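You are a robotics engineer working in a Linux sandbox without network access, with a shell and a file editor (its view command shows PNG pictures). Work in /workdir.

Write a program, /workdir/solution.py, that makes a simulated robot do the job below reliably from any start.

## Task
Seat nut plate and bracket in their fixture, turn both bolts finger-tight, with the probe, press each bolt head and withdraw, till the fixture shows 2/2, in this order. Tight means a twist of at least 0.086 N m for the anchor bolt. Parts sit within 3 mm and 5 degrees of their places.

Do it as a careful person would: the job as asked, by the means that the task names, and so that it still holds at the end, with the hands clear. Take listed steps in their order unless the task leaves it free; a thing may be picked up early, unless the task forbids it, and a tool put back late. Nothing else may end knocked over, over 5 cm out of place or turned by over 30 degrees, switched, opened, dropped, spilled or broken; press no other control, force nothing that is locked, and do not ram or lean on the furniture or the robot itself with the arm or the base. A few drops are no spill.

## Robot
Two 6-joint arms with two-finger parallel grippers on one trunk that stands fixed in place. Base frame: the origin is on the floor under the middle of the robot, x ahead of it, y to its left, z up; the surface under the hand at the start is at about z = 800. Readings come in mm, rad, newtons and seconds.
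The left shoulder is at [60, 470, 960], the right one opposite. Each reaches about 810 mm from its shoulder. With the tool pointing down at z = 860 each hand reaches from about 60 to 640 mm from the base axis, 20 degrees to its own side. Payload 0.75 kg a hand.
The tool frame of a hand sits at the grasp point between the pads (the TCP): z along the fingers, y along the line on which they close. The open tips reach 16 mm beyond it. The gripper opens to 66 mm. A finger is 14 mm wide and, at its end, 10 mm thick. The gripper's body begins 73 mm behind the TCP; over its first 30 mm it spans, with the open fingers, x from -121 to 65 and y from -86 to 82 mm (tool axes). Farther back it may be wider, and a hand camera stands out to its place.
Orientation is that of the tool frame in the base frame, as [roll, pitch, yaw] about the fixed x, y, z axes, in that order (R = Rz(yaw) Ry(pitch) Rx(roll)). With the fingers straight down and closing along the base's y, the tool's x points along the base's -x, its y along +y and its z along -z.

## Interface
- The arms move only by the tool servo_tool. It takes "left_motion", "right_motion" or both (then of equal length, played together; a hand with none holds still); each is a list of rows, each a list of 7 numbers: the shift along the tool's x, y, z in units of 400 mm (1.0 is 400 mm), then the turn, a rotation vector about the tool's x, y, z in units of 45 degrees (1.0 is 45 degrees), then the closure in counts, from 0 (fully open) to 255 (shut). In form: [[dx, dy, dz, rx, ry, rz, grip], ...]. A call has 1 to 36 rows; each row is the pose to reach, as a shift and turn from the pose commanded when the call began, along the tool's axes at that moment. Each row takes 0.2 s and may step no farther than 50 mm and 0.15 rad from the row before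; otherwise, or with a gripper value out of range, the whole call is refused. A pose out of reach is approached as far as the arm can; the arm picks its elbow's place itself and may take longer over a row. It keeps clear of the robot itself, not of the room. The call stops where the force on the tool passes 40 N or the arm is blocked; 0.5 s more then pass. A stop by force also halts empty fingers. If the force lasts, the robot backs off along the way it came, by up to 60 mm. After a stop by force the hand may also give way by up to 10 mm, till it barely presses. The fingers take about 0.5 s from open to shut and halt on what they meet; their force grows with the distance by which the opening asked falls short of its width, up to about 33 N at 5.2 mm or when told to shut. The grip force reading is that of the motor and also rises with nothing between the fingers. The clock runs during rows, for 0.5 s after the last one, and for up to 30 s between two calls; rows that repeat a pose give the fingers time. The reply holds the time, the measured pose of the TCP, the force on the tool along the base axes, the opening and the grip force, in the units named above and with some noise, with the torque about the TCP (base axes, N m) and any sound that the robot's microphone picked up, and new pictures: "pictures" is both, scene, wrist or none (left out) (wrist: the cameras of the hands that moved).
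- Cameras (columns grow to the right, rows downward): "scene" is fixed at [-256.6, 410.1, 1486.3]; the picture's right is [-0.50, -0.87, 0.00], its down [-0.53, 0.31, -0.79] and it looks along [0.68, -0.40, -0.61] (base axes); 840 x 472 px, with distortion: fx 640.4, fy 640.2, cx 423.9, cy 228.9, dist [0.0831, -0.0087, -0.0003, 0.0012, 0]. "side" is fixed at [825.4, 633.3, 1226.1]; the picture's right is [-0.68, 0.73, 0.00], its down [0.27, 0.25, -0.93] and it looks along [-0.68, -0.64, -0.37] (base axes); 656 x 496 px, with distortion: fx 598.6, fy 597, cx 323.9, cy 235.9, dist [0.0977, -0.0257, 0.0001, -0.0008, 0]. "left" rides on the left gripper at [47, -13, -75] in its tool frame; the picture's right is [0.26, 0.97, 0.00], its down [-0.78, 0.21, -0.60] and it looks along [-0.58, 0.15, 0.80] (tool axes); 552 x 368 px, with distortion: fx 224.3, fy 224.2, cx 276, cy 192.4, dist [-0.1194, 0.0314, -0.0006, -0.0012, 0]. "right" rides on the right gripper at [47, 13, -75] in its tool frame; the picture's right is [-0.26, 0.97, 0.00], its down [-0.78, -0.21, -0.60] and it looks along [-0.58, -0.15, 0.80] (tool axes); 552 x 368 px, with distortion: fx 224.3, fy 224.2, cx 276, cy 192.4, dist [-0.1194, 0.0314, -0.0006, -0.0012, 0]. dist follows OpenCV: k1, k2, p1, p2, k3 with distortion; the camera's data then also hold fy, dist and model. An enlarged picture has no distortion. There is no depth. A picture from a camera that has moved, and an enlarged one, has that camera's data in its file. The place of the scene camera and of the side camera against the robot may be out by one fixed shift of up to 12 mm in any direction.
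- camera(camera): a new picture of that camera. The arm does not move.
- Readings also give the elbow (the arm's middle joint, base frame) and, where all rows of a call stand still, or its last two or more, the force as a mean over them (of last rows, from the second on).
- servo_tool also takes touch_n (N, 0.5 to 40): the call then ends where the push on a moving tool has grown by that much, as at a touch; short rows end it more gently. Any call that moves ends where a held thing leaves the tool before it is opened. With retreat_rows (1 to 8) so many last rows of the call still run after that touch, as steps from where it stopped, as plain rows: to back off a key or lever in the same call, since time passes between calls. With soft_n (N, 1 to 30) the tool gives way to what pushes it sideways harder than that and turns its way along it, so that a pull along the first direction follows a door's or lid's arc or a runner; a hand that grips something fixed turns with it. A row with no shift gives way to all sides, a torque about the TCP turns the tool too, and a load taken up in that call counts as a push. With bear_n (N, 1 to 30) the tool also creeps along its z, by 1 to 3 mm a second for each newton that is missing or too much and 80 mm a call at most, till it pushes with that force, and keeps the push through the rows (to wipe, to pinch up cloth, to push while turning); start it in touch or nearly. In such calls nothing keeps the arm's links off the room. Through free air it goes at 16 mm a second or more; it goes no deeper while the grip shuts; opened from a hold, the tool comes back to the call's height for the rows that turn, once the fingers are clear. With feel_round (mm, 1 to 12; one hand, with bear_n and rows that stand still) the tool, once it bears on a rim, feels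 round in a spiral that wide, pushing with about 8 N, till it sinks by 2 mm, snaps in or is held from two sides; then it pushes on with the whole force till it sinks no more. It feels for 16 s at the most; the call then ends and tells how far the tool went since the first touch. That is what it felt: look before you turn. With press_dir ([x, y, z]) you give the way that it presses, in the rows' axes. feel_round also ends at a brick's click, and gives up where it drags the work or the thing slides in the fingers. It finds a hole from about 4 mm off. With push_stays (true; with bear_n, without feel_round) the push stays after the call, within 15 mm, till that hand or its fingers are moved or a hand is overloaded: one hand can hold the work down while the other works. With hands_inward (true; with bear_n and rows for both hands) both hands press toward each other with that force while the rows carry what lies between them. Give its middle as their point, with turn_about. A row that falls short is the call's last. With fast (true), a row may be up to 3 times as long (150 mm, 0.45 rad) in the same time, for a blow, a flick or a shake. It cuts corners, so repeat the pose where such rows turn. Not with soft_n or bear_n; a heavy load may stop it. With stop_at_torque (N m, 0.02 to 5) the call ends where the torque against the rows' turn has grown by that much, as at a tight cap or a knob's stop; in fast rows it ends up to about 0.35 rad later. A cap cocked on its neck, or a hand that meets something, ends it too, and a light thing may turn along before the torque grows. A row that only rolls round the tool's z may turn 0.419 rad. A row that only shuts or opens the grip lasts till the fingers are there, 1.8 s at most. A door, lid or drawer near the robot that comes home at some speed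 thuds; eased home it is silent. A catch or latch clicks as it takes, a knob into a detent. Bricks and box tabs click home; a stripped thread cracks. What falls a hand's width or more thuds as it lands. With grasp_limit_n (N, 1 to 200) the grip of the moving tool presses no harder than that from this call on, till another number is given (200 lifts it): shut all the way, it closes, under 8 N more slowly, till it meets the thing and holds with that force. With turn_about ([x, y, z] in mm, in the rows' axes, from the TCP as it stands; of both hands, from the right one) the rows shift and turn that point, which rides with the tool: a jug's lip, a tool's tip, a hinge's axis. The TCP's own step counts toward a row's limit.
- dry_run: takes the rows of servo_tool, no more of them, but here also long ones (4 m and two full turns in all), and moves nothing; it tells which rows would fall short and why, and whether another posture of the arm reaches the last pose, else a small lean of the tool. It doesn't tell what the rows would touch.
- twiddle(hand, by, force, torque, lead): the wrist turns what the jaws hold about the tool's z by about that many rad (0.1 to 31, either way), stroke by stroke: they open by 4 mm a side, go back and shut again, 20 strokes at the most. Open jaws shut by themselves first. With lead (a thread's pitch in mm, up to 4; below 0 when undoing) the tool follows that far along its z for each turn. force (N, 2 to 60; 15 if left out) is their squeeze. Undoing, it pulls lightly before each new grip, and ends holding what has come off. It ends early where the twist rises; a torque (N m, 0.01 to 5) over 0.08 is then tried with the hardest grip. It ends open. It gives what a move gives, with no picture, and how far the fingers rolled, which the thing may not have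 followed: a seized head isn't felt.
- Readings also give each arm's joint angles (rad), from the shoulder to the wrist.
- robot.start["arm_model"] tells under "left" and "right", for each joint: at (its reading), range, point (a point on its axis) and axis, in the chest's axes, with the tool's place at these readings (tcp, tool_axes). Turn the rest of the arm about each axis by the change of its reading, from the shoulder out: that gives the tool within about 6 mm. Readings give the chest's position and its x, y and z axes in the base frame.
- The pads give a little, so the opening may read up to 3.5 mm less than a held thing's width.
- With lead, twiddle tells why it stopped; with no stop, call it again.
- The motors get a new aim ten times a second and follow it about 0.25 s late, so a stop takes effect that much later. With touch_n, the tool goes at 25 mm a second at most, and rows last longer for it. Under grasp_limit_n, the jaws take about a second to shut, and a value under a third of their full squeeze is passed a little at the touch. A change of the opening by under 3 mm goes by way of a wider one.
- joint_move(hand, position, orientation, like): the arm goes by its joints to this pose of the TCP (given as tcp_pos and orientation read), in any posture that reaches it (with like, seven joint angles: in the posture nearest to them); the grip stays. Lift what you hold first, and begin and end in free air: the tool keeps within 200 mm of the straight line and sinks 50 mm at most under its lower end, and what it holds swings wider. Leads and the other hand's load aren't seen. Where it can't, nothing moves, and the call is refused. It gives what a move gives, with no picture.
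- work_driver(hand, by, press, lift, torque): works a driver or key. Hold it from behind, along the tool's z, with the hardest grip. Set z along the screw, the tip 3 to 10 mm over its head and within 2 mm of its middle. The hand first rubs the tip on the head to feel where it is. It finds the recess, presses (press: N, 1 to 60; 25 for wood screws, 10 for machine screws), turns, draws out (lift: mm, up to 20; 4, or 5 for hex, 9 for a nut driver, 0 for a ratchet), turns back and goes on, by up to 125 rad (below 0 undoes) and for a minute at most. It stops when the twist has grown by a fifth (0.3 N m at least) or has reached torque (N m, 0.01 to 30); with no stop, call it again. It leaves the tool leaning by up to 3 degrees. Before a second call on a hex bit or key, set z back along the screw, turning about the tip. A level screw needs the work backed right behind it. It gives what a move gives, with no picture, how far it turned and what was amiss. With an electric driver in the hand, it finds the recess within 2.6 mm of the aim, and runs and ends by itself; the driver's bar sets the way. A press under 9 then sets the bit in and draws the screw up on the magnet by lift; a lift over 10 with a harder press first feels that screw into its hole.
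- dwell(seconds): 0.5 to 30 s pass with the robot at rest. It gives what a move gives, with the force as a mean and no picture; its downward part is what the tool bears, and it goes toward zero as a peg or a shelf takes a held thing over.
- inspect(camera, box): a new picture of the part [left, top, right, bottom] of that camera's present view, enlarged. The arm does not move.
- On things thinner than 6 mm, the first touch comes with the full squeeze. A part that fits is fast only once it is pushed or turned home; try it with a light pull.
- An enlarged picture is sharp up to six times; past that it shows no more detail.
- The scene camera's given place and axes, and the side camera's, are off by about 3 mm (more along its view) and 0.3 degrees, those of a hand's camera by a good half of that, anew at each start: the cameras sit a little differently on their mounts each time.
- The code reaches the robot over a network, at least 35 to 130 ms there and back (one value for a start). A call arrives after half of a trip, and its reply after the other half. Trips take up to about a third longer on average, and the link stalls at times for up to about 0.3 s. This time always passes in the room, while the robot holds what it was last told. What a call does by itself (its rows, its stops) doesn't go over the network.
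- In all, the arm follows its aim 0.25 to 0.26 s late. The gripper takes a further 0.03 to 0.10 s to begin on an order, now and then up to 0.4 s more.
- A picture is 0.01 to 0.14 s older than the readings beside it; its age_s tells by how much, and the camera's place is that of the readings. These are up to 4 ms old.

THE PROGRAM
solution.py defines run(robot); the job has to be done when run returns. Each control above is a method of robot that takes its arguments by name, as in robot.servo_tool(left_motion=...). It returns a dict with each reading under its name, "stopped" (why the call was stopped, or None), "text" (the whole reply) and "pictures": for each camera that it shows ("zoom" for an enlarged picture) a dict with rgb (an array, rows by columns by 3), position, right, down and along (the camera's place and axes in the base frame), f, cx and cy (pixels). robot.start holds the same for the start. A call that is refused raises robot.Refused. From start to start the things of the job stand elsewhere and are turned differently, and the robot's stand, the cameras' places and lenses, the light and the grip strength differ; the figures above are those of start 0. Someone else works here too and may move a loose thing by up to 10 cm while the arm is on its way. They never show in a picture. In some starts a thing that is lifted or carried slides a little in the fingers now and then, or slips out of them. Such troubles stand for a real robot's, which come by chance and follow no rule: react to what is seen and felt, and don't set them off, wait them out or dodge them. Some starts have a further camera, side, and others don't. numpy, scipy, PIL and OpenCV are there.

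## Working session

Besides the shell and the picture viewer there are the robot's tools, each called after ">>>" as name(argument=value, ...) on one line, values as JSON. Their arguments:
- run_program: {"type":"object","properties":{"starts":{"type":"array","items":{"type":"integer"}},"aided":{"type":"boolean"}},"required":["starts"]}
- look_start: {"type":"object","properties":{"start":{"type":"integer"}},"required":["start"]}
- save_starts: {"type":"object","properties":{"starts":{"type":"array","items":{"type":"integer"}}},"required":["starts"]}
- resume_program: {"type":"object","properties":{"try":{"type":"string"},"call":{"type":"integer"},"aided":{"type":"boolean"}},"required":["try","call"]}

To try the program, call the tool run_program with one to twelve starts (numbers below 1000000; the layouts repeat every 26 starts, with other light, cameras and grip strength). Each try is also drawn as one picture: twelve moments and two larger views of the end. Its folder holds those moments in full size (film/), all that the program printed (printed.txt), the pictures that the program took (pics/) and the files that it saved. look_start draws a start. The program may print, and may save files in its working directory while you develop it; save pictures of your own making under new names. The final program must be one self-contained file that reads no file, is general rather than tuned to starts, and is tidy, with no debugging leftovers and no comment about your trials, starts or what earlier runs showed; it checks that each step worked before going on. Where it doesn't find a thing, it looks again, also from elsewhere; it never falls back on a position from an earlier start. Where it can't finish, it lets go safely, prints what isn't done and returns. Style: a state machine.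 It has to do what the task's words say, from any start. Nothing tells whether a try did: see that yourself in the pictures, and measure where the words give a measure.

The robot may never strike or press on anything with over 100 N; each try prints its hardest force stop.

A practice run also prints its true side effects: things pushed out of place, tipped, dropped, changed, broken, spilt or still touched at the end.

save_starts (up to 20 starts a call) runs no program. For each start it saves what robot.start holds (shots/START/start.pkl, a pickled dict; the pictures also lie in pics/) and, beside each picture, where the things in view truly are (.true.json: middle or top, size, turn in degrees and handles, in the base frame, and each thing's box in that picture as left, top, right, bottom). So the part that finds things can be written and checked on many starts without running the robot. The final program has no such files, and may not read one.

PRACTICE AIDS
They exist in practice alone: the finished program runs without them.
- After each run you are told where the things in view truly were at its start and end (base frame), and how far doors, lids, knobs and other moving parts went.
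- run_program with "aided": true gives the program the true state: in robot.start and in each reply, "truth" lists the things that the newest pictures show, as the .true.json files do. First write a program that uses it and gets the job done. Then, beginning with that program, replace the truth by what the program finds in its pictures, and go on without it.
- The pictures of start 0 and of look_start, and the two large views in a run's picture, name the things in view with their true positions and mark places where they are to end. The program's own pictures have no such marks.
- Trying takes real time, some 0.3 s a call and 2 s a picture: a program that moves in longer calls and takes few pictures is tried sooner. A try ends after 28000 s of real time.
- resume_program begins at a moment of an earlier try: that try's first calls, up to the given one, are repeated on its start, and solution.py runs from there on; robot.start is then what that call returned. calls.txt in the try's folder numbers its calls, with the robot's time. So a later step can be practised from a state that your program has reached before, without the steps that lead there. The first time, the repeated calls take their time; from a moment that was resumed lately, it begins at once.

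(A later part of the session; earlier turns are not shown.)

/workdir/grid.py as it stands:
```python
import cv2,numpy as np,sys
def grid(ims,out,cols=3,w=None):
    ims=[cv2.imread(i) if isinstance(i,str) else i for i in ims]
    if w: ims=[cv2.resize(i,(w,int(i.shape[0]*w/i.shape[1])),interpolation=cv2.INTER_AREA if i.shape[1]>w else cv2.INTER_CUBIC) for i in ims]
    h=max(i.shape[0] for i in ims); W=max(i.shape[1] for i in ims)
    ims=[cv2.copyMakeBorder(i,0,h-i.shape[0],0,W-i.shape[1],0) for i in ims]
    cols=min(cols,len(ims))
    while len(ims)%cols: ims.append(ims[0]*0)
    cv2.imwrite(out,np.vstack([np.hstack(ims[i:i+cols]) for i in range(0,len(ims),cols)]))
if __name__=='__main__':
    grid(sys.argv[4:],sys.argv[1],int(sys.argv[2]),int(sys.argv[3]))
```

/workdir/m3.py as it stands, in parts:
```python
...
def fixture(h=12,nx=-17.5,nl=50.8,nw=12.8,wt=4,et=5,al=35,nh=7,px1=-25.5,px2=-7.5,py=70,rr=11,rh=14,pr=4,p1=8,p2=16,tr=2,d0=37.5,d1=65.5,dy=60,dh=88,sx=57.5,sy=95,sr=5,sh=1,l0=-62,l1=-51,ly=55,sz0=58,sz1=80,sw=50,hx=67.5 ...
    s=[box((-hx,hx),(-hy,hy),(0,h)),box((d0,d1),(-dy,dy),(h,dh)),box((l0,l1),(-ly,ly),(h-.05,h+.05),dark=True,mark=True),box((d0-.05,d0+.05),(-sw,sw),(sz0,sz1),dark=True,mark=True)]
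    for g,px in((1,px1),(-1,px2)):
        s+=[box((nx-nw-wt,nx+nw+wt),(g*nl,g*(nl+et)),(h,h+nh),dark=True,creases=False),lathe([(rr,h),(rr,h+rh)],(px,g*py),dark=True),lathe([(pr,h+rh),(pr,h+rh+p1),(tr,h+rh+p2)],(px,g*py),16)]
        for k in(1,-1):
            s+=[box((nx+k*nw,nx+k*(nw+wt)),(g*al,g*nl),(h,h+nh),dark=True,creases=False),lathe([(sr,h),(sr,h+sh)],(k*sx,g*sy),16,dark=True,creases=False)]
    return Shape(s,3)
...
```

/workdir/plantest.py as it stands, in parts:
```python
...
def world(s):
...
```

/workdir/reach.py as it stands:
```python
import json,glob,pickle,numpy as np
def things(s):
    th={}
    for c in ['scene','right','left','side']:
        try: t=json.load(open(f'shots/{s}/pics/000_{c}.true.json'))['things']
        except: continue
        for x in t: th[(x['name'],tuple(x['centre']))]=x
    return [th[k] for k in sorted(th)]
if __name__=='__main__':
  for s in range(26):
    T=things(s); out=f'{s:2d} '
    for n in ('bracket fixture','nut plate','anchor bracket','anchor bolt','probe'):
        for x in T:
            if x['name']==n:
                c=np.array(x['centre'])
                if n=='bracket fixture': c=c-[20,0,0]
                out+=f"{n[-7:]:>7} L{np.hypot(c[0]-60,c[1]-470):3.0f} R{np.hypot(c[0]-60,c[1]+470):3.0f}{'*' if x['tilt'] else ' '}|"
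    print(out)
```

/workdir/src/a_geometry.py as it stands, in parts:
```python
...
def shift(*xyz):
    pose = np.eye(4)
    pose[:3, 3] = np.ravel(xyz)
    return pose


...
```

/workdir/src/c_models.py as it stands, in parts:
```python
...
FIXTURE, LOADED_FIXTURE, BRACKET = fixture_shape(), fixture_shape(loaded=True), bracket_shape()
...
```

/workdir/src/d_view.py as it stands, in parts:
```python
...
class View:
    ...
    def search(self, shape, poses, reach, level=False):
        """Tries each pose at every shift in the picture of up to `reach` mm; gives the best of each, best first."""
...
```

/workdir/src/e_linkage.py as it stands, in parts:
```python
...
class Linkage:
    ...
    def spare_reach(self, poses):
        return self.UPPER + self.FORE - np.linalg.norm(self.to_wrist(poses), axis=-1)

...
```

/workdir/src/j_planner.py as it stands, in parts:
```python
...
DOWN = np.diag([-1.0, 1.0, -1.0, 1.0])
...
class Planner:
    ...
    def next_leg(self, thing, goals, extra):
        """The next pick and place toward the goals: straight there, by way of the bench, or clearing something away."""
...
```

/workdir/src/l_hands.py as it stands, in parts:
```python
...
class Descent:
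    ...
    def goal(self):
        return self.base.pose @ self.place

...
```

```bash
cd /workdir && for s in 1 2 6 13 16 17; do awk '/STATE seat_plate/{exit} /SCAN|LOCATED/' runs/035_start$s/log.txt | sed 's/np.float64//g; s/[(]\([0-9.]*\)[)]/\1/g' | cut -c1-175; done | grep -v "LOCATED \(probe\|holder\|block\|bracket\|nut\)"
```

```text
   SCAN probe [([488, -264, 891], 0.88, 1.0), ([471, -262, 890], 0.78, 1.0), ([479, -251, 896], 0.68, 1.0), ([479, -251, 896], 0.67, 1.0), ([462, -325, 889], 0.5, 1.0)]
   SCAN holder [([466, -205, 828], 0.91, 0.98), ([466, -205, 828], 0.91, 0.98), ([466, -206, 828], 0.83, 0.98), ([466, -206, 828], 0.83, 0.98), ([400, 262, 839], 0.35, 1.0)]
   SCAN block [([356, -204, 810], 0.95, 1.0), ([356, -204, 810], 0.95, 1.0), ([567, -151, 836], 0.41, 0.91), ([567, -151, 837], 0.41, 0.91), ([566, 65, 844], 0.4, 1.0)]
   SCAN bracket [([418, 258, 819], 0.74, 0.96), ([418, 258, 819], 0.74, 0.96), ([424, -93, 820], 0.67, 0.5), ([424, -93, 817], 0.66, 0.52), ([416, 260, 821], 0.61, 0.56)]
   SCAN nut plate [([348, 126, 800], 0.86, 1.0), ([348, 126, 800], 0.86, 1.0), ([588, 431, 793], 0.48, 0.85), ([566, 223, 824], 0.46, 1.0), ([397, -117, 823], 0.45, 1.0)]
   SCAN first bolt [([298, 0, 812], 0.7, 1.0), ([299, 0, 813], 0.7, 1.0), ([298, 0, 812], 0.7, 1.0), ([299, 0, 813], 0.7, 1.0), ([403, -87, 818], 0.68, 0.73)]
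LOCATED first bolt [300.2   0.  812.6] tilt 0.0 TRUE ([297.0, 2.0, 813.0], 58.0, 0) 6 calls 152s
   SCAN second bolt [([403, -87, 818], 0.68, 0.74), ([403, -87, 818], 0.67, 0.74), ([363, 21, 819], 0.49, 0.98), ([363, 29, 818], 0.48, 0.97), ([354, -20, 823], 0.43, 1.0)]
   SCAN second bolt [([515, -81, 811], 0.76, 1.0), ([515, -81, 811], 0.76, 1.0), ([515, -81, 811], 0.73, 1.0), ([515, -81, 810], 0.72, 1.0), ([476, -265, 854], 0.46, 0.8)]
LOCATED second bolt [514.6 -80.9 812.7] tilt 0.0 TRUE ([514.0, -76.0, 813.0], 123.0, 0) 40 calls 387s
   SCAN probe [([393, -290, 890], 0.83, 1.0), ([417, -286, 897], 0.81, 1.0), ([417, -286, 897], 0.81, 1.0), ([419, -308, 890], 0.8, 1.0), ([405, -275, 894], 0.59, 1.0)]
   SCAN holder [([467, -207, 829], 0.92, 1.0), ([467, -207, 829], 0.92, 1.0), ([467, -207, 829], 0.81, 1.0), ([467, -207, 829], 0.79, 1.0), ([428, 253, 813], 0.31, 1.0)]
   SCAN block [([357, -206, 809], 0.96, 1.0), ([357, -206, 809], 0.95, 1.0), ([565, 84, 844], 0.46, 0.8), ([565, 81, 843], 0.44, 0.86), ([569, -151, 836], 0.4, 0.88)]
   SCAN bracket [([418, 273, 819], 0.71, 0.67), ([418, 273, 819], 0.68, 0.67), ([417, 271, 821], 0.66, 0.78), ([417, 271, 822], 0.66, 0.78), ([425, -95, 821], 0.72, 0.47)]
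   SCAN nut plate [([296, 79, 809], 0.86, 0.77), ([296, 79, 807], 0.86, 0.77), ([296, 92, 805], 0.58, 1.0), ([296, 92, 805], 0.58, 1.0), ([431, 310, 810], 0.48, 0.92)]
   SCAN first bolt [([508, -313, 810], 0.82, 1.0), ([348, -310, 808], 0.82, 1.0), ([348, -310, 810], 0.79, 1.0), ([507, -314, 813], 0.75, 1.0), ([403, -89, 819], 0.63, 0.74)]
LOCATED first bolt [ 505.4 -310.9  812.8] tilt 0.0 TRUE ([506.0, -306.0, 813.0], 133.0, 0) 5 calls 162s
   SCAN second bolt [([348, -310, 808], 0.82, 1.0), ([348, -310, 810], 0.79, 1.0), ([403, -89, 819], 0.64, 0.74), ([363, 31, 818], 0.49, 0.91), ([348, 8, 825], 0.44, 1.0)]
LOCATED second bolt [ 347.6 -308.5  812.7] tilt 0.0 TRUE ([348.0, -304.0, 813.0], 30.0, 0) 4 calls 160s
   SCAN probe [([384, -265, 890], 0.85, 1.0), ([395, -246, 892], 0.84, 0.89), ([400, -256, 890], 0.83, 1.0), ([399, -255, 889], 0.82, 0.8), ([399, -254, 890], 0.77, 1.0)]
   SCAN holder [([514, -151, 827], 0.79, 1.0), ([514, -151, 827], 0.78, 1.0), ([513, -151, 828], 0.78, 1.0), ([514, -151, 827], 0.7, 1.0), ([468, 333, 822], 0.41, 1.0)]
   SCAN block [([402, -151, 810], 0.87, 1.0), ([403, -151, 810], 0.85, 1.0), ([608, -113, 836], 0.44, 0.71), ([613, 121, 842], 0.4, 1.0), ([613, 121, 841], 0.4, 1.0)]
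   SCAN bracket [([449, 350, 820], 0.79, 0.86), ([449, 350, 820], 0.79, 0.86), ([471, -39, 821], 0.53, 0.51), ([430, 379, 821], 0.42, 1.0), ([430, 379, 822], 0.42, 0.99)]
   SCAN nut plate [([514, 203, 798], 0.63, 1.0), ([514, 203, 798], 0.63, 1.0), ([545, 507, 819], 0.51, 0.87), ([618, 486, 825], 0.49, 0.76), ([529, 508, 810], 0.47, 0.91)]
   SCAN first bolt [([490, -82, 810], 0.77, 1.0), ([350, 80, 810], 0.77, 1.0), ([350, 81, 811], 0.75, 1.0), ([490, -82, 810], 0.71, 1.0), ([394, 15, 824], 0.46, 1.0)]
LOCATED first bolt [487.9 -83.1 812.8] tilt 0.0 TRUE ([492.0, -81.0, 813.0], -46.0, 0) 5 calls 160s
   SCAN second bolt [([350, 80, 810], 0.77, 1.0), ([350, 81, 811], 0.75, 1.0), ([447, -40, 828], 0.46, 0.89), ([622, 393, 832], 0.42, 1.0), ([599, 262, 811], 0.39, 1.0)]
LOCATED second bolt [350.   81.1 812.8] tilt 0.0 TRUE ([352.0, 80.0, 813.0], -33.0, 0) 7 calls 173s
   SCAN probe [([482, -298, 896], 0.74, 1.0), ([482, -298, 896], 0.74, 1.0), ([476, -318, 890], 0.69, 1.0), ([486, -377, 811], 0.53, 0.14), ([538, -325, 874], 0.52, 0.18)]
   SCAN holder [([513, -195, 830], 0.85, 1.0), ([512, -195, 831], 0.76, 1.0), ([512, -195, 831], 0.75, 1.0), ([516, -195, 828], 0.6, 1.0), ([520, 283, 823], 0.44, 0.74)]
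   SCAN block [([403, -196, 814], 0.9, 1.0), ([403, -196, 814], 0.9, 1.0), ([405, 59, 815], 0.43, 1.0), ([612, -136, 835], 0.39, 0.87), ([613, -139, 833], 0.39, 0.89)]
   SCAN bracket [([515, 234, 816], 0.74, 0.97), ([516, 234, 816], 0.74, 0.97), ([515, 234, 816], 0.74, 0.97), ([515, 234, 816], 0.73, 0.97), ([472, -83, 820], 0.63, 0.37)]
   SCAN nut plate [([408, 306, 801], 0.85, 1.0), ([408, 306, 801], 0.85, 1.0), ([613, 440, 824], 0.54, 0.87), ([614, 440, 821], 0.48, 0.89), ([608, 176, 818], 0.46, 0.98)]
   SCAN first bolt [([437, 144, 814], 0.89, 1.0), ([437, 144, 814], 0.89, 1.0), ([529, -99, 811], 0.79, 0.98), ([529, -99, 810], 0.79, 0.98), ([528, -99, 813], 0.71, 1.0)]
LOCATED first bolt [439.6 142.4 815.8] tilt 177.8 TRUE ([440.0, 140.0, 813.0], 109.0, 180) 4 calls 151s
   SCAN second bolt [([529, -99, 811], 0.79, 0.98), ([529, -99, 810], 0.79, 0.98), ([529, -99, 813], 0.71, 1.0), ([528, -100, 814], 0.7, 1.0), ([494, 314, 813], 0.42, 1.0)]
LOCATED second bolt [529.7 -99.7 812.9] tilt 0.0 TRUE ([531.0, -104.0, 813.0], -48.0, 0) 7 calls 138s
   SCAN probe [([309, -244, 893], 0.82, 0.99), ([300, -268, 889], 0.76, 1.0), ([307, -249, 896], 0.75, 1.0), ([307, -250, 896], 0.74, 1.0), ([294, -252, 890], 0.73, 1.0)]
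   SCAN holder [([463, -402, 830], 0.94, 1.0), ([463, -402, 831], 0.93, 1.0), ([463, -402, 831], 0.85, 1.0), ([463, -402, 831], 0.84, 1.0), ([461, -387, 830], 0.37, 1.0)]
   SCAN block [([353, -401, 814], 0.96, 1.0), ([353, -401, 814], 0.96, 1.0), ([565, -203, 835], 0.44, 1.0), ([564, -248, 837], 0.43, 1.0), ([565, -202, 837], 0.41, 1.0)]
   SCAN bracket [([482, 76, 818], 0.7, 0.98), ([481, 76, 818], 0.7, 0.98), ([481, 76, 818], 0.7, 0.98), ([481, 76, 818], 0.7, 0.98), ([391, -289, 818], 0.54, 0.46)]
   SCAN nut plate [([353, -51, 802], 0.89, 1.0), ([353, -50, 802], 0.89, 1.0), ([574, 223, 823], 0.51, 0.6), ([435, -218, 836], 0.48, 1.0), ([436, -206, 838], 0.48, 1.0)]
   SCAN first bolt [([533, -398, 812], 0.87, 1.0), ([524, -253, 811], 0.85, 1.0), ([533, -398, 813], 0.82, 1.0), ([524, -253, 812], 0.8, 1.0), ([357, -251, 814], 0.52, 0.92)]
LOCATED first bolt [ 524.2 -250.4  812.8] tilt 0.0 TRUE ([526.0, -250.0, 813.0], -132.0, 0) 9 calls 199s
   SCAN second bolt [([533, -398, 812], 0.87, 1.0), ([533, -398, 813], 0.82, 1.0), ([357, -251, 814], 0.52, 0.92), ([359, -173, 816], 0.51, 0.92), ([399, -280, 819], 0.51, 0.5
   SCAN second bolt [([505, -328, 812], 0.68, 1.0), ([401, -279, 822], 0.65, 0.81), ([405, -283, 838], 0.59, 1.0), ([507, -331, 814], 0.5, 1.0), ([361, -251, 817], 0.49, 0.85)
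LOCATED second bolt [ 502.4 -328.5  812.4] tilt 62.3 TRUE ([505.0, -326.0, 809.0], -108.0, 66) 26 calls 243s
   SCAN probe [([509, -151, 868], 0.85, 1.0), ([511, -150, 873], 0.85, 1.0), ([513, -150, 877], 0.84, 1.0), ([513, -154, 876], 0.73, 1.0), ([533, -152, 879], 0.73, 1.0)]
   SCAN holder [([510, -250, 830], 0.83, 0.96), ([511, -250, 830], 0.83, 0.96), ([510, -250, 830], 0.8, 0.96), ([510, -250, 831], 0.74, 0.96), ([536, 238, 820], 0.4, 1.0)]
   SCAN block [([401, -250, 813], 0.93, 1.0), ([401, -250, 813], 0.93, 1.0), ([610, -191, 835], 0.4, 0.95), ([609, -193, 837], 0.4, 0.95), ([404, 232, 806], 0.39, 1.0)]
   SCAN bracket [([535, 216, 818], 0.68, 0.92), ([535, 216, 818], 0.67, 0.92), ([535, 216, 818], 0.67, 0.92), ([535, 216, 818], 0.67, 0.92), ([411, -36, 823], 0.68, 0.49)]
   SCAN nut plate [([410, 240, 799], 0.92, 1.0), ([410, 240, 799], 0.92, 1.0), ([410, 239, 803], 0.9, 1.0), ([410, 239, 803], 0.9, 1.0), ([419, 251, 804], 0.58, 1.0)]
   SCAN first bolt [([417, 54, 810], 0.87, 1.0), ([417, 54, 812], 0.79, 1.0), ([443, -197, 809], 0.79, 1.0), ([443, -197, 809], 0.78, 1.0), ([418, 53, 816], 0.69, 1.0)]
LOCATED first bolt [418.5  51.5 812.8] tilt 0.0 TRUE ([422.0, 52.0, 813.0], 50.0, 0) 4 calls 153s
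   SCAN second bolt [([443, -197, 809], 0.79, 1.0), ([443, -197, 809], 0.78, 1.0), ([422, 16, 835], 0.58, 0.95), ([422, 16, 837], 0.56, 0.95), ([422, 16, 836], 0.56, 0.95)]
LOCATED second bolt [ 439.8 -198.9  812.8] tilt 0.0 TRUE ([446.0, -197.0, 813.0], 21.0, 0) 5 calls 171s
```

```bash
cd /workdir && cat plantest.py; cat pt4.py | head -30
```

```text
import pickle,time,sys
from tools import src
from reach import things
exec(src(*'abcdefghij'))
np.set_printoptions(linewidth=200,suppress=True,precision=0)
class R: pass
def world(s):
    r=R(); r.start=pickle.load(open(f'shots/{s}/start.pkl','rb')); be=Belief(); b=Bench(be); arms=[Arm(r,k,be) for k in('left','right')]
    bolts=iter(b.bolts)
    for x in sorted(things(s),key=lambda x:x['name']!='bracket fixture'):
        t={'bracket fixture':b.fixture,'nut plate':b.plate,'anchor bracket':b.bracket,'probe':b.probe,'bolt block':b.block}.get(x['name']) or (next(bolts,None) if x['name']=='anchor bolt' else None)
        if t:
            tilt=x.get('tilt',0)*DEG if t.shape in STANCES else 0
            if t is b.probe and tilt>.3: tilt=0; x['centre']=[569,-320,0]
            if 'yaw' not in x: x['yaw']=0
            b.set_down(t,resting(t.shape,*x['centre'][:2],(x['yaw']+90)*DEG,tilt if tilt>.5 else 0)@turn(Z*s*1.3*(t.shape in STANCES)),1,1)
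    b.set_down(b.holder,b.fixture.pose@shift(57.5,-190,0),1,.3)
    for t in b.things: t.examined=True
    return b,Planner(b,arms)
if __name__=='__main__':
  for s in map(int,sys.argv[1:]):
    b,P=world(s); F=b.fixture.pose; out=[]; t0=time.time()
    for t,rel in ((b.plate,shift(NEST_X,0,DECK)),(b.bracket,shift(BRACKET_X,0,REST)),(b.bolts[0],shift(NEST_X,30,REST-2)),(b.bolts[1],shift(NEST_X,-30,REST-2)),(b.probe,shift(NEST_X,0,38))):
        if not t.found: out.append(t.name+' unseen'); continue
        o={'nut plate':'N','bracket':'B','probe':'P'}.get(t.name,'b')+':'
        goals,extra=turned_copies(t.shape,F@rel),0.0
        if t is b.bracket: H=np.arange(7,15.1,1.); goals=np.array([shift(0,0,h)@F@rel for h in H]); extra=((H-7)/5)**2+2*np.maximum(H-13,0)
        for k in range(5):
            try: leg=P.next_leg(t,goals,extra)
            except Setback: o+=' NONE'; break
            ln=lambda T:np.degrees(np.arccos(np.clip(-T[2,2],-1,1)))
            o+=' %s%s%.0f(%d/%d w%d)'%('' if leg.thing is t else '['+leg.thing.name[:5]+']',leg.arm.side[0],leg.cost,round(ln(leg.thing.pose@leg.grasp.hold)),round(ln(leg.goal@leg.grasp.hold)),leg.grasp.width)
            if leg.interim: o+='>%d@%d,%d'%(round(tilt_of(leg.goal)/DEG),*(leg.goal[:2,3]-F[:2,3]))
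            leg.thing.local=leg.goal
            if not leg.interim: break
        if t is b.bracket: o+='h%.0f g%.0f'%(t.local[2,3]-800-REST,carry(leg.grasp.hold,(0,0,12.2))[2] if leg.arm else 0); t.local=F@rel
        b.loose.remove(t)
        if t.shape is BOLT:
            c,a,att,r=P.turning(t); o+=' T%.0f'%c+('' if a is None else '%s %.0f %.1f'%(a.side[0],ln(att),r[1]-r[0]))
        out.append(o)
    print(s,'%.0fs'%(time.time()-t0),' | '.join(out),flush=True)
from plantest import *
b,P=world(17); F=b.fixture.pose; t=b.bracket
b.plate.local=F@shift(NEST_X,0,DECK); b.loose.remove(b.plate)
H=np.arange(7,13.1,1.); goals=np.array([shift(0,0,h)@F@shift(BRACKET_X,0,REST) for h in H]); extra=((H-7)/5)**2
print(t.pose[:3,3],heading_of(t.pose)/DEG)
gs=grasps_on(BRACKET,t.pose); ob=b.obstacles([t])
for arm in P.arms:
    st=np.array([P.strain(arm,t.pose@g.hold) for g in gs]); print(arm.side,'start',np.sort(st)[:5].round(1),np.isfinite(st).sum())
    op=[P.opening(arm,BRACKET,t.pose,g,ob)[0]+s if s<40 else np.inf for g,s in zip(gs,st)]; print(' open',np.sort(op)[:5])
    en=[P.strain(arm,goals@g.hold).min() for g in gs]; print(' end',np.sort(en)[:5].round(1),np.isfinite(en).sum())
    en2=[P.best_end(arm,g,goals,ob,extra)[0] for g in gs]; print(' end2',np.sort(en2)[:5].round(1))
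    for k in np.argsort(en)[:8]: print('   ',(goals[0]@gs[k].hold)[:3,2]*100,en[k],en2[k],arm.linkage.spare_reach(goals[0]@gs[k].hold))
pl,cr=P.free_places(t,0); print(len(pl)); on=P.onward_costs(t,pl,goals,extra)+cr; print(np.sort(on)[:10])
for k in np.argsort(on)[:24]: print(pl[k][:3,3],heading_of(pl[k])/DEG,on[k],P.direct(t,t.pose,pl[k][None]).cost,P.direct(t,pl[k],goals,extra).cost)
```

```bash
cd /workdir && grep -n "TRUTHNEW\|LOCATED\|EXAM second\|EXAM first" runs/035_start16/log.txt | head -30 | cut -c1-170; python - <<'EOF'
from reach import things
for x in things(16): print(x['name'],x['centre'],x.get('tilt'))
EOF
```

```text
2:    1 TRUTHNEW nut plate [353.0, -47.0, 807.0] -178.0 0
3:    1 TRUTHNEW anchor bracket [478.0, 80.0, 819.0] -68.0 0
4:    1 TRUTHNEW anchor bolt [526.0, -250.0, 813.0] -132.0 0
5:    1 TRUTHNEW anchor bolt [535.0, -395.0, 813.0] -67.0 0
6:    1 TRUTHNEW probe [311.0, -243.0, 890.0] -2.0 0
7:    1 TRUTHNEW bolt block [355.0, -400.0, 811.0] -90.0 0
23:LOCATED probe [ 309.9 -245.7  890.1] tilt 0.0 TRUE ([311.0, -243.0, 890.0], -2.0, 0) 10 calls 192s
28:LOCATED holder [ 463.9 -400.8  828.9] tilt 0.2 TRUE None 4 calls 88s
33:LOCATED block [ 353.7 -401.5  810.9] tilt 0.1 TRUE ([355.0, -400.0, 811.0], -90.0, 0) 4 calls 55s
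38:LOCATED bracket [481.1  78.  818.9] tilt 0.2 TRUE ([478.0, 80.0, 819.0], -68.0, 0) 5 calls 204s
43:LOCATED nut plate [353.  -50.1 806.8] tilt 0.1 TRUE ([353.0, -47.0, 807.0], -178.0, 0) 4 calls 69s
45:    59 TRUTHNEW anchor bolt [512.0, -341.0, 811.0] -153.0 103
46:    60 TRUTHNEW anchor bolt [510.0, -335.0, 811.0] -137.0 92
47:    60 EXAM first bolt 1 here [0.37, 0.37, 0.32, 0.21] both -0.21 
48:    61 TRUTHNEW anchor bolt [505.0, -326.0, 809.0] -108.0 66
49:    62 EXAM first bolt 2 here [0.18, 0.18, 0.17, 0.17] both 0.23 [ 555.7 -380.6  820.9] tilt 106.3
50:    64 EXAM first bolt 1 here [0.83, 0.83, 0.79, 0.78] both -0.21 
51:    66 EXAM first bolt 2 here [0.67, 0.66, 0.66, 0.65] both 0.73 [ 523.7 -250.4  813.8] tilt 3.9
53:LOCATED first bolt [ 524.2 -250.4  812.8] tilt 0.0 TRUE ([526.0, -250.0, 813.0], -132.0, 0) 9 calls 199s
55:    68 EXAM second bolt 1 here [0.37, 0.24, 0.23, 0.23] both -0.21 
56:    70 EXAM second bolt 2 here [0.28, 0.18, 0.18, 0.17] both 0.24 [ 552.  -399.7  808.1] tilt 74.6
58:    73 EXAM second bolt 1 here [np.float64(0.38), np.float64(0.32), 0.32, np.float64(0.28)] both -0.21 
60:    76 EXAM second bolt 2 here [0.44, 0.43, 0.43, 0.42] both 0.28 [ 357.3 -252.1  824.6] tilt 94.5
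62:    90 EXAM second bolt 1 here [0.63, 0.63, 0.6, 0.57] both -0.21 
63:    92 EXAM second bolt 2 here [0.64, 0.63, 0.63, 0.43] both 0.62 [ 502.7 -328.1  812.5] tilt 61.9
65:LOCATED second bolt [ 502.4 -328.5  812.4] tilt 62.3 TRUE ([505.0, -326.0, 809.0], -108.0, 66) 26 calls 243s
77:    105 TRUTHNEW nut plate [351.0, -48.0, 821.0] -178.0 1
80:    107 TRUTHNEW nut plate [373.0, -155.0, 874.0] -122.0 2
81:    108 TRUTHNEW nut plate [389.0, -210.0, 850.0] -90.0 1
84:    111 TRUTHNEW nut plate [390.0, -211.0, 837.0] -90.0 2
alignment pin [595.0, 100.0, 827.0] 180
alignment pin [595.0, 135.0, 827.0] 180
anchor bolt [526.0, -250.0, 813.0] 0
anchor bolt [535.0, -395.0, 813.0] 0
anchor bracket [478.0, 80.0, 819.0] 0
bolt block [355.0, -400.0, 811.0] 0
bracket fixture [407.0, -210.0, 844.0] 0
flange bolt [595.0, 215.0, 826.0] 0
left nest clamp [655.0, 30.0, 882.0] None
nut plate [353.0, -47.0, 807.0] 0
probe [311.0, -243.0, 890.0] 0
```

```bash
cd /workdir && ls runs/035_start17/*.pkl && cat > pt5.py <<'EOF'
from plantest import *
def load(path,s):
    d=pickle.load(open(path,'rb')); b,P=world(s)
    for t in list(b.things):
        n,pose,ex,loose=next(x for x in d['things'] if x[0]==t.name); t.local=pose; t.examined=ex
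        if not loose and t in b.loose: b.loose.remove(t)
    if b.bracket not in b.loose: b.fixture.shape=LOADED_FIXTURE
    for a,(q,o) in zip(P.arms,d['arms']): a.q=q; a.offsets=o
    return b,P,next(t for t in b.things if t.name==d['thing']),d['goals'],d['extra']
if __name__=='__main__':
  for p in sys.argv[1:]:
    b,P,t,goals,extra=load(p,int(p.split('start')[1].split('/')[0])); t0=time.time()
    leg=P.next_leg(t,goals,extra); L=leg.arm.linkage
    print(p,leg.thing.name,leg.arm.side,'%.1f'%leg.cost,leg.interim,'spare',L.spare_reach(leg.thing.pose@leg.grasp.hold).round(),L.spare_reach(leg.goal@leg.grasp.hold).round(),L.spare_reach(shift(0,0,25)@leg.goal@leg.grasp.hold).round(),'%.0fs'%(time.time()-t0))
EOF
python pt5.py runs/035_start17/leg115.pkl runs/035_start17/leg170.pkl; python - <<'EOF'
import sys; sys.path.insert(0,'/workdir')
from plantest import *
b,P=world(6)
for a in P.arms: print(a.side,a.linkage.spare_reach(shift(434,9,860)@DOWN),a.linkage.spare_reach(shift(433,-29,860)@DOWN))
EOF
grep -h " settle " runs/035_start*/log.txt | python -c "
import sys,re,numpy as np
F=np.array([[float(v) for v in re.search(r'F \[(.*)\]',l)[1].split()] for l in sys.stdin]); n=np.linalg.norm(F,axis=1); print(len(n),np.percentile(n,[50,80,90,95,99,100]))"
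```

```text
runs/035_start17/leg066.pkl
runs/035_start17/leg115.pkl
runs/035_start17/leg170.pkl
runs/035_start17/leg211.pkl
runs/035_start17/leg451.pkl
runs/035_start17/leg566.pkl
runs/035_start17/leg115.pkl bracket left 17.9 False spare 107.0 22.0 18.0 19s
runs/035_start17/leg170.pkl bracket left 18.1 False spare 153.0 22.0 18.0 24s
left 3.9055756550277465 -25.077959437525692
right -9.988525914058073 19.718538636595667
326 [ 8.58661465 18.45237112 22.78056237 26.4812549  31.39419435 37.58430524]
```

```bash
cd /workdir && python grid.py /tmp/g.png 4 400 runs/035_start*/scr*.png && python grid.py /tmp/g2.png 5 320 runs/035_start16/peek56*.jpg runs/035_start2/peek*up.jpg runs/035_start10/peek*up.jpg  runs/035_start6/peek*p0.jpg | tail -1
```

```text
(no output)
```

View /tmp/g.png

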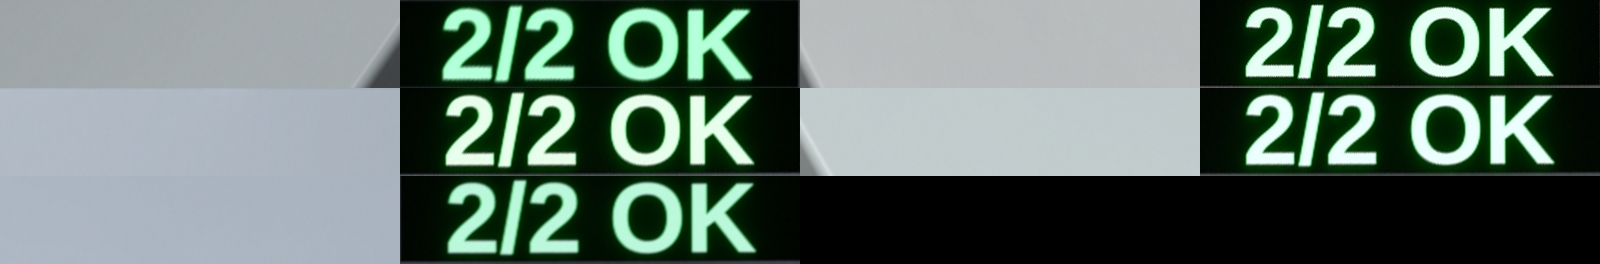

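```bash
cd /workdir && grep -h "STOOD" runs/03[45]_start*/log.txt | sed 's/.*\] \([-0-9.]*\) \([0-9.]*\) (/\1 \2 (/' | awk '{printf "%.1f tilt %.1f  true %s %s\n",$1,$2,$5,$7}'; grep -h "^HOLE" runs/035_start*/log.txt | awk '$0!=p{print} {p=$0}' | grep -v "[0-9][0-9][0-9]\.[0-9][0-9] \|[0-9][0-9]\.[0-9][0-9] .*-1[34]\." | cut -c1-70
```

```text
-0.1 tilt 1.4  true 838.0], 1)
6.0 tilt 0.4  true 843.0], 3)
0.2 tilt 4.0  true 836.0], 0)
-0.2 tilt 0.3  true 837.0], 5)
5.6 tilt 1.4  true 841.0], 3)
1.3 tilt 7.6  true 836.0], 1)
7.4 tilt 4.6  true 842.0], 4)
2.8 tilt 7.3  true 836.0], 1)
7.9 tilt 5.4  true 842.0], 8)
3.3 tilt 8.8  true 837.0], 3)
4.4 tilt 1.4  true 839.0], 3)
5.7 tilt 1.1  true 842.0], 2)
2.5 tilt 8.2  true 836.0], 2)
4.9 tilt 0.4  true 841.0], 2)
2.5 tilt 6.5  true 836.0], 1)
3.4 tilt 8.3  true 837.0], 6)
2.5 tilt 2.8  true 837.0], 5)
4.9 tilt 1.2  true 840.0], 4)
1.0 tilt 1.3  true 836.0], 0)
5.3 tilt 2.7  true 842.0], 3)
6.8 tilt 2.4  true 842.0], 6)
5.2 tilt 3.3  true 842.0], 3)
0.0 tilt 1.5  true 836.0], 0)
1.0 tilt 2.0  true 836.0], 0)
1.3 tilt 2.0  true 836.0], 0)
-1.4 tilt 2.3  true 842.0], 47)
-0.5 tilt 2.4  true 836.0], 1)
7.2 tilt 1.8  true 842.0], 2)
7.6 tilt 1.6  true 842.0], 4)
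1.4 tilt 1.8  true 836.0], 1)
-0.8 tilt 0.5  true 836.0], 0)
0.7 tilt 0.2  true 836.0], 0)
-0.7 tilt 0.7  true 837.0], 1)
-1.5 tilt 0.9  true 836.0], 1)
0.5 tilt 0.8  true 836.0], 1)
1.2 tilt 0.6  true 836.0], 0)
HOLE first bolt [-0.53 -0.04 11.37] 3.258335426669184
HOLE first bolt [-0.18  0.58  2.76] 1.1347455697713518
HOLE second bolt [ 3.26  0.14 10.83] 10.56466855358971
HOLE first bolt [-0.04 -0.12  9.66] 3.8657942879920797
HOLE first bolt [0.1  0.27 0.07] 4.447402282953545
HOLE second bolt [-0.39 -0.03  8.76] 4.0090847565663745
HOLE second bolt [-0.62  0.12  0.35] 4.141831266246408
HOLE first bolt [-0.49  0.06 10.24] 4.152618048337423
HOLE first bolt [-0.48  0.07 10.31] 0.005189912399830382
HOLE first bolt [-0.33 -0.56  1.16] 3.841541218460771
HOLE second bolt [-0.44 -1.54 14.77] 86.76108877627496
HOLE second bolt [-0.01  0.06  9.64] 4.05883401684489
HOLE second bolt [-0.91 -0.24  0.86] 3.6129356354071307
HOLE first bolt [-1.38  0.39 10.64] 3.9087785162138275
HOLE first bolt [-1.38  0.39 10.76] 0.010146830876452774
HOLE first bolt [-0.55  0.    6.93] 3.4536114775478315
HOLE first bolt [-0.22 -0.34  2.21] 2.2316907720656194
HOLE second bolt [-0.49 -0.11 10.61] 3.640848553355746
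HOLE second bolt [-1.32  0.11  1.94] 4.049994933894331
HOLE second bolt [-0.41  0.78  9.53] 3.7495707032921963
HOLE second bolt [ 3.79  0.01 -7.54] 2.3739174739245064
HOLE second bolt [ 3.8   0.   -7.56] 2.3775780527249633
HOLE second bolt [-0.24 -1.09 10.54] 2.5719787944587225
HOLE second bolt [-0.85  0.73  1.19] 0.8082267945747731
HOLE first bolt [-1.48 -1.11 10.54] 3.387938062576173
HOLE first bolt [-0.29 -0.59  1.83] 1.7659244951976865
HOLE second bolt [-0.76 -0.22 10.99] 3.632904534673415
HOLE second bolt [-0.73  0.44  1.91] 4.8001160798719615
HOLE first bolt [ 0.26 -0.37 10.45] 3.595002239708319
HOLE first bolt [-0.27  0.03 10.77] 3.5979108517593614
HOLE first bolt [-0.47  0.28  8.95] 4.179301769788032
HOLE first bolt [-0.88  0.14  2.39] 2.5956801433149876
```

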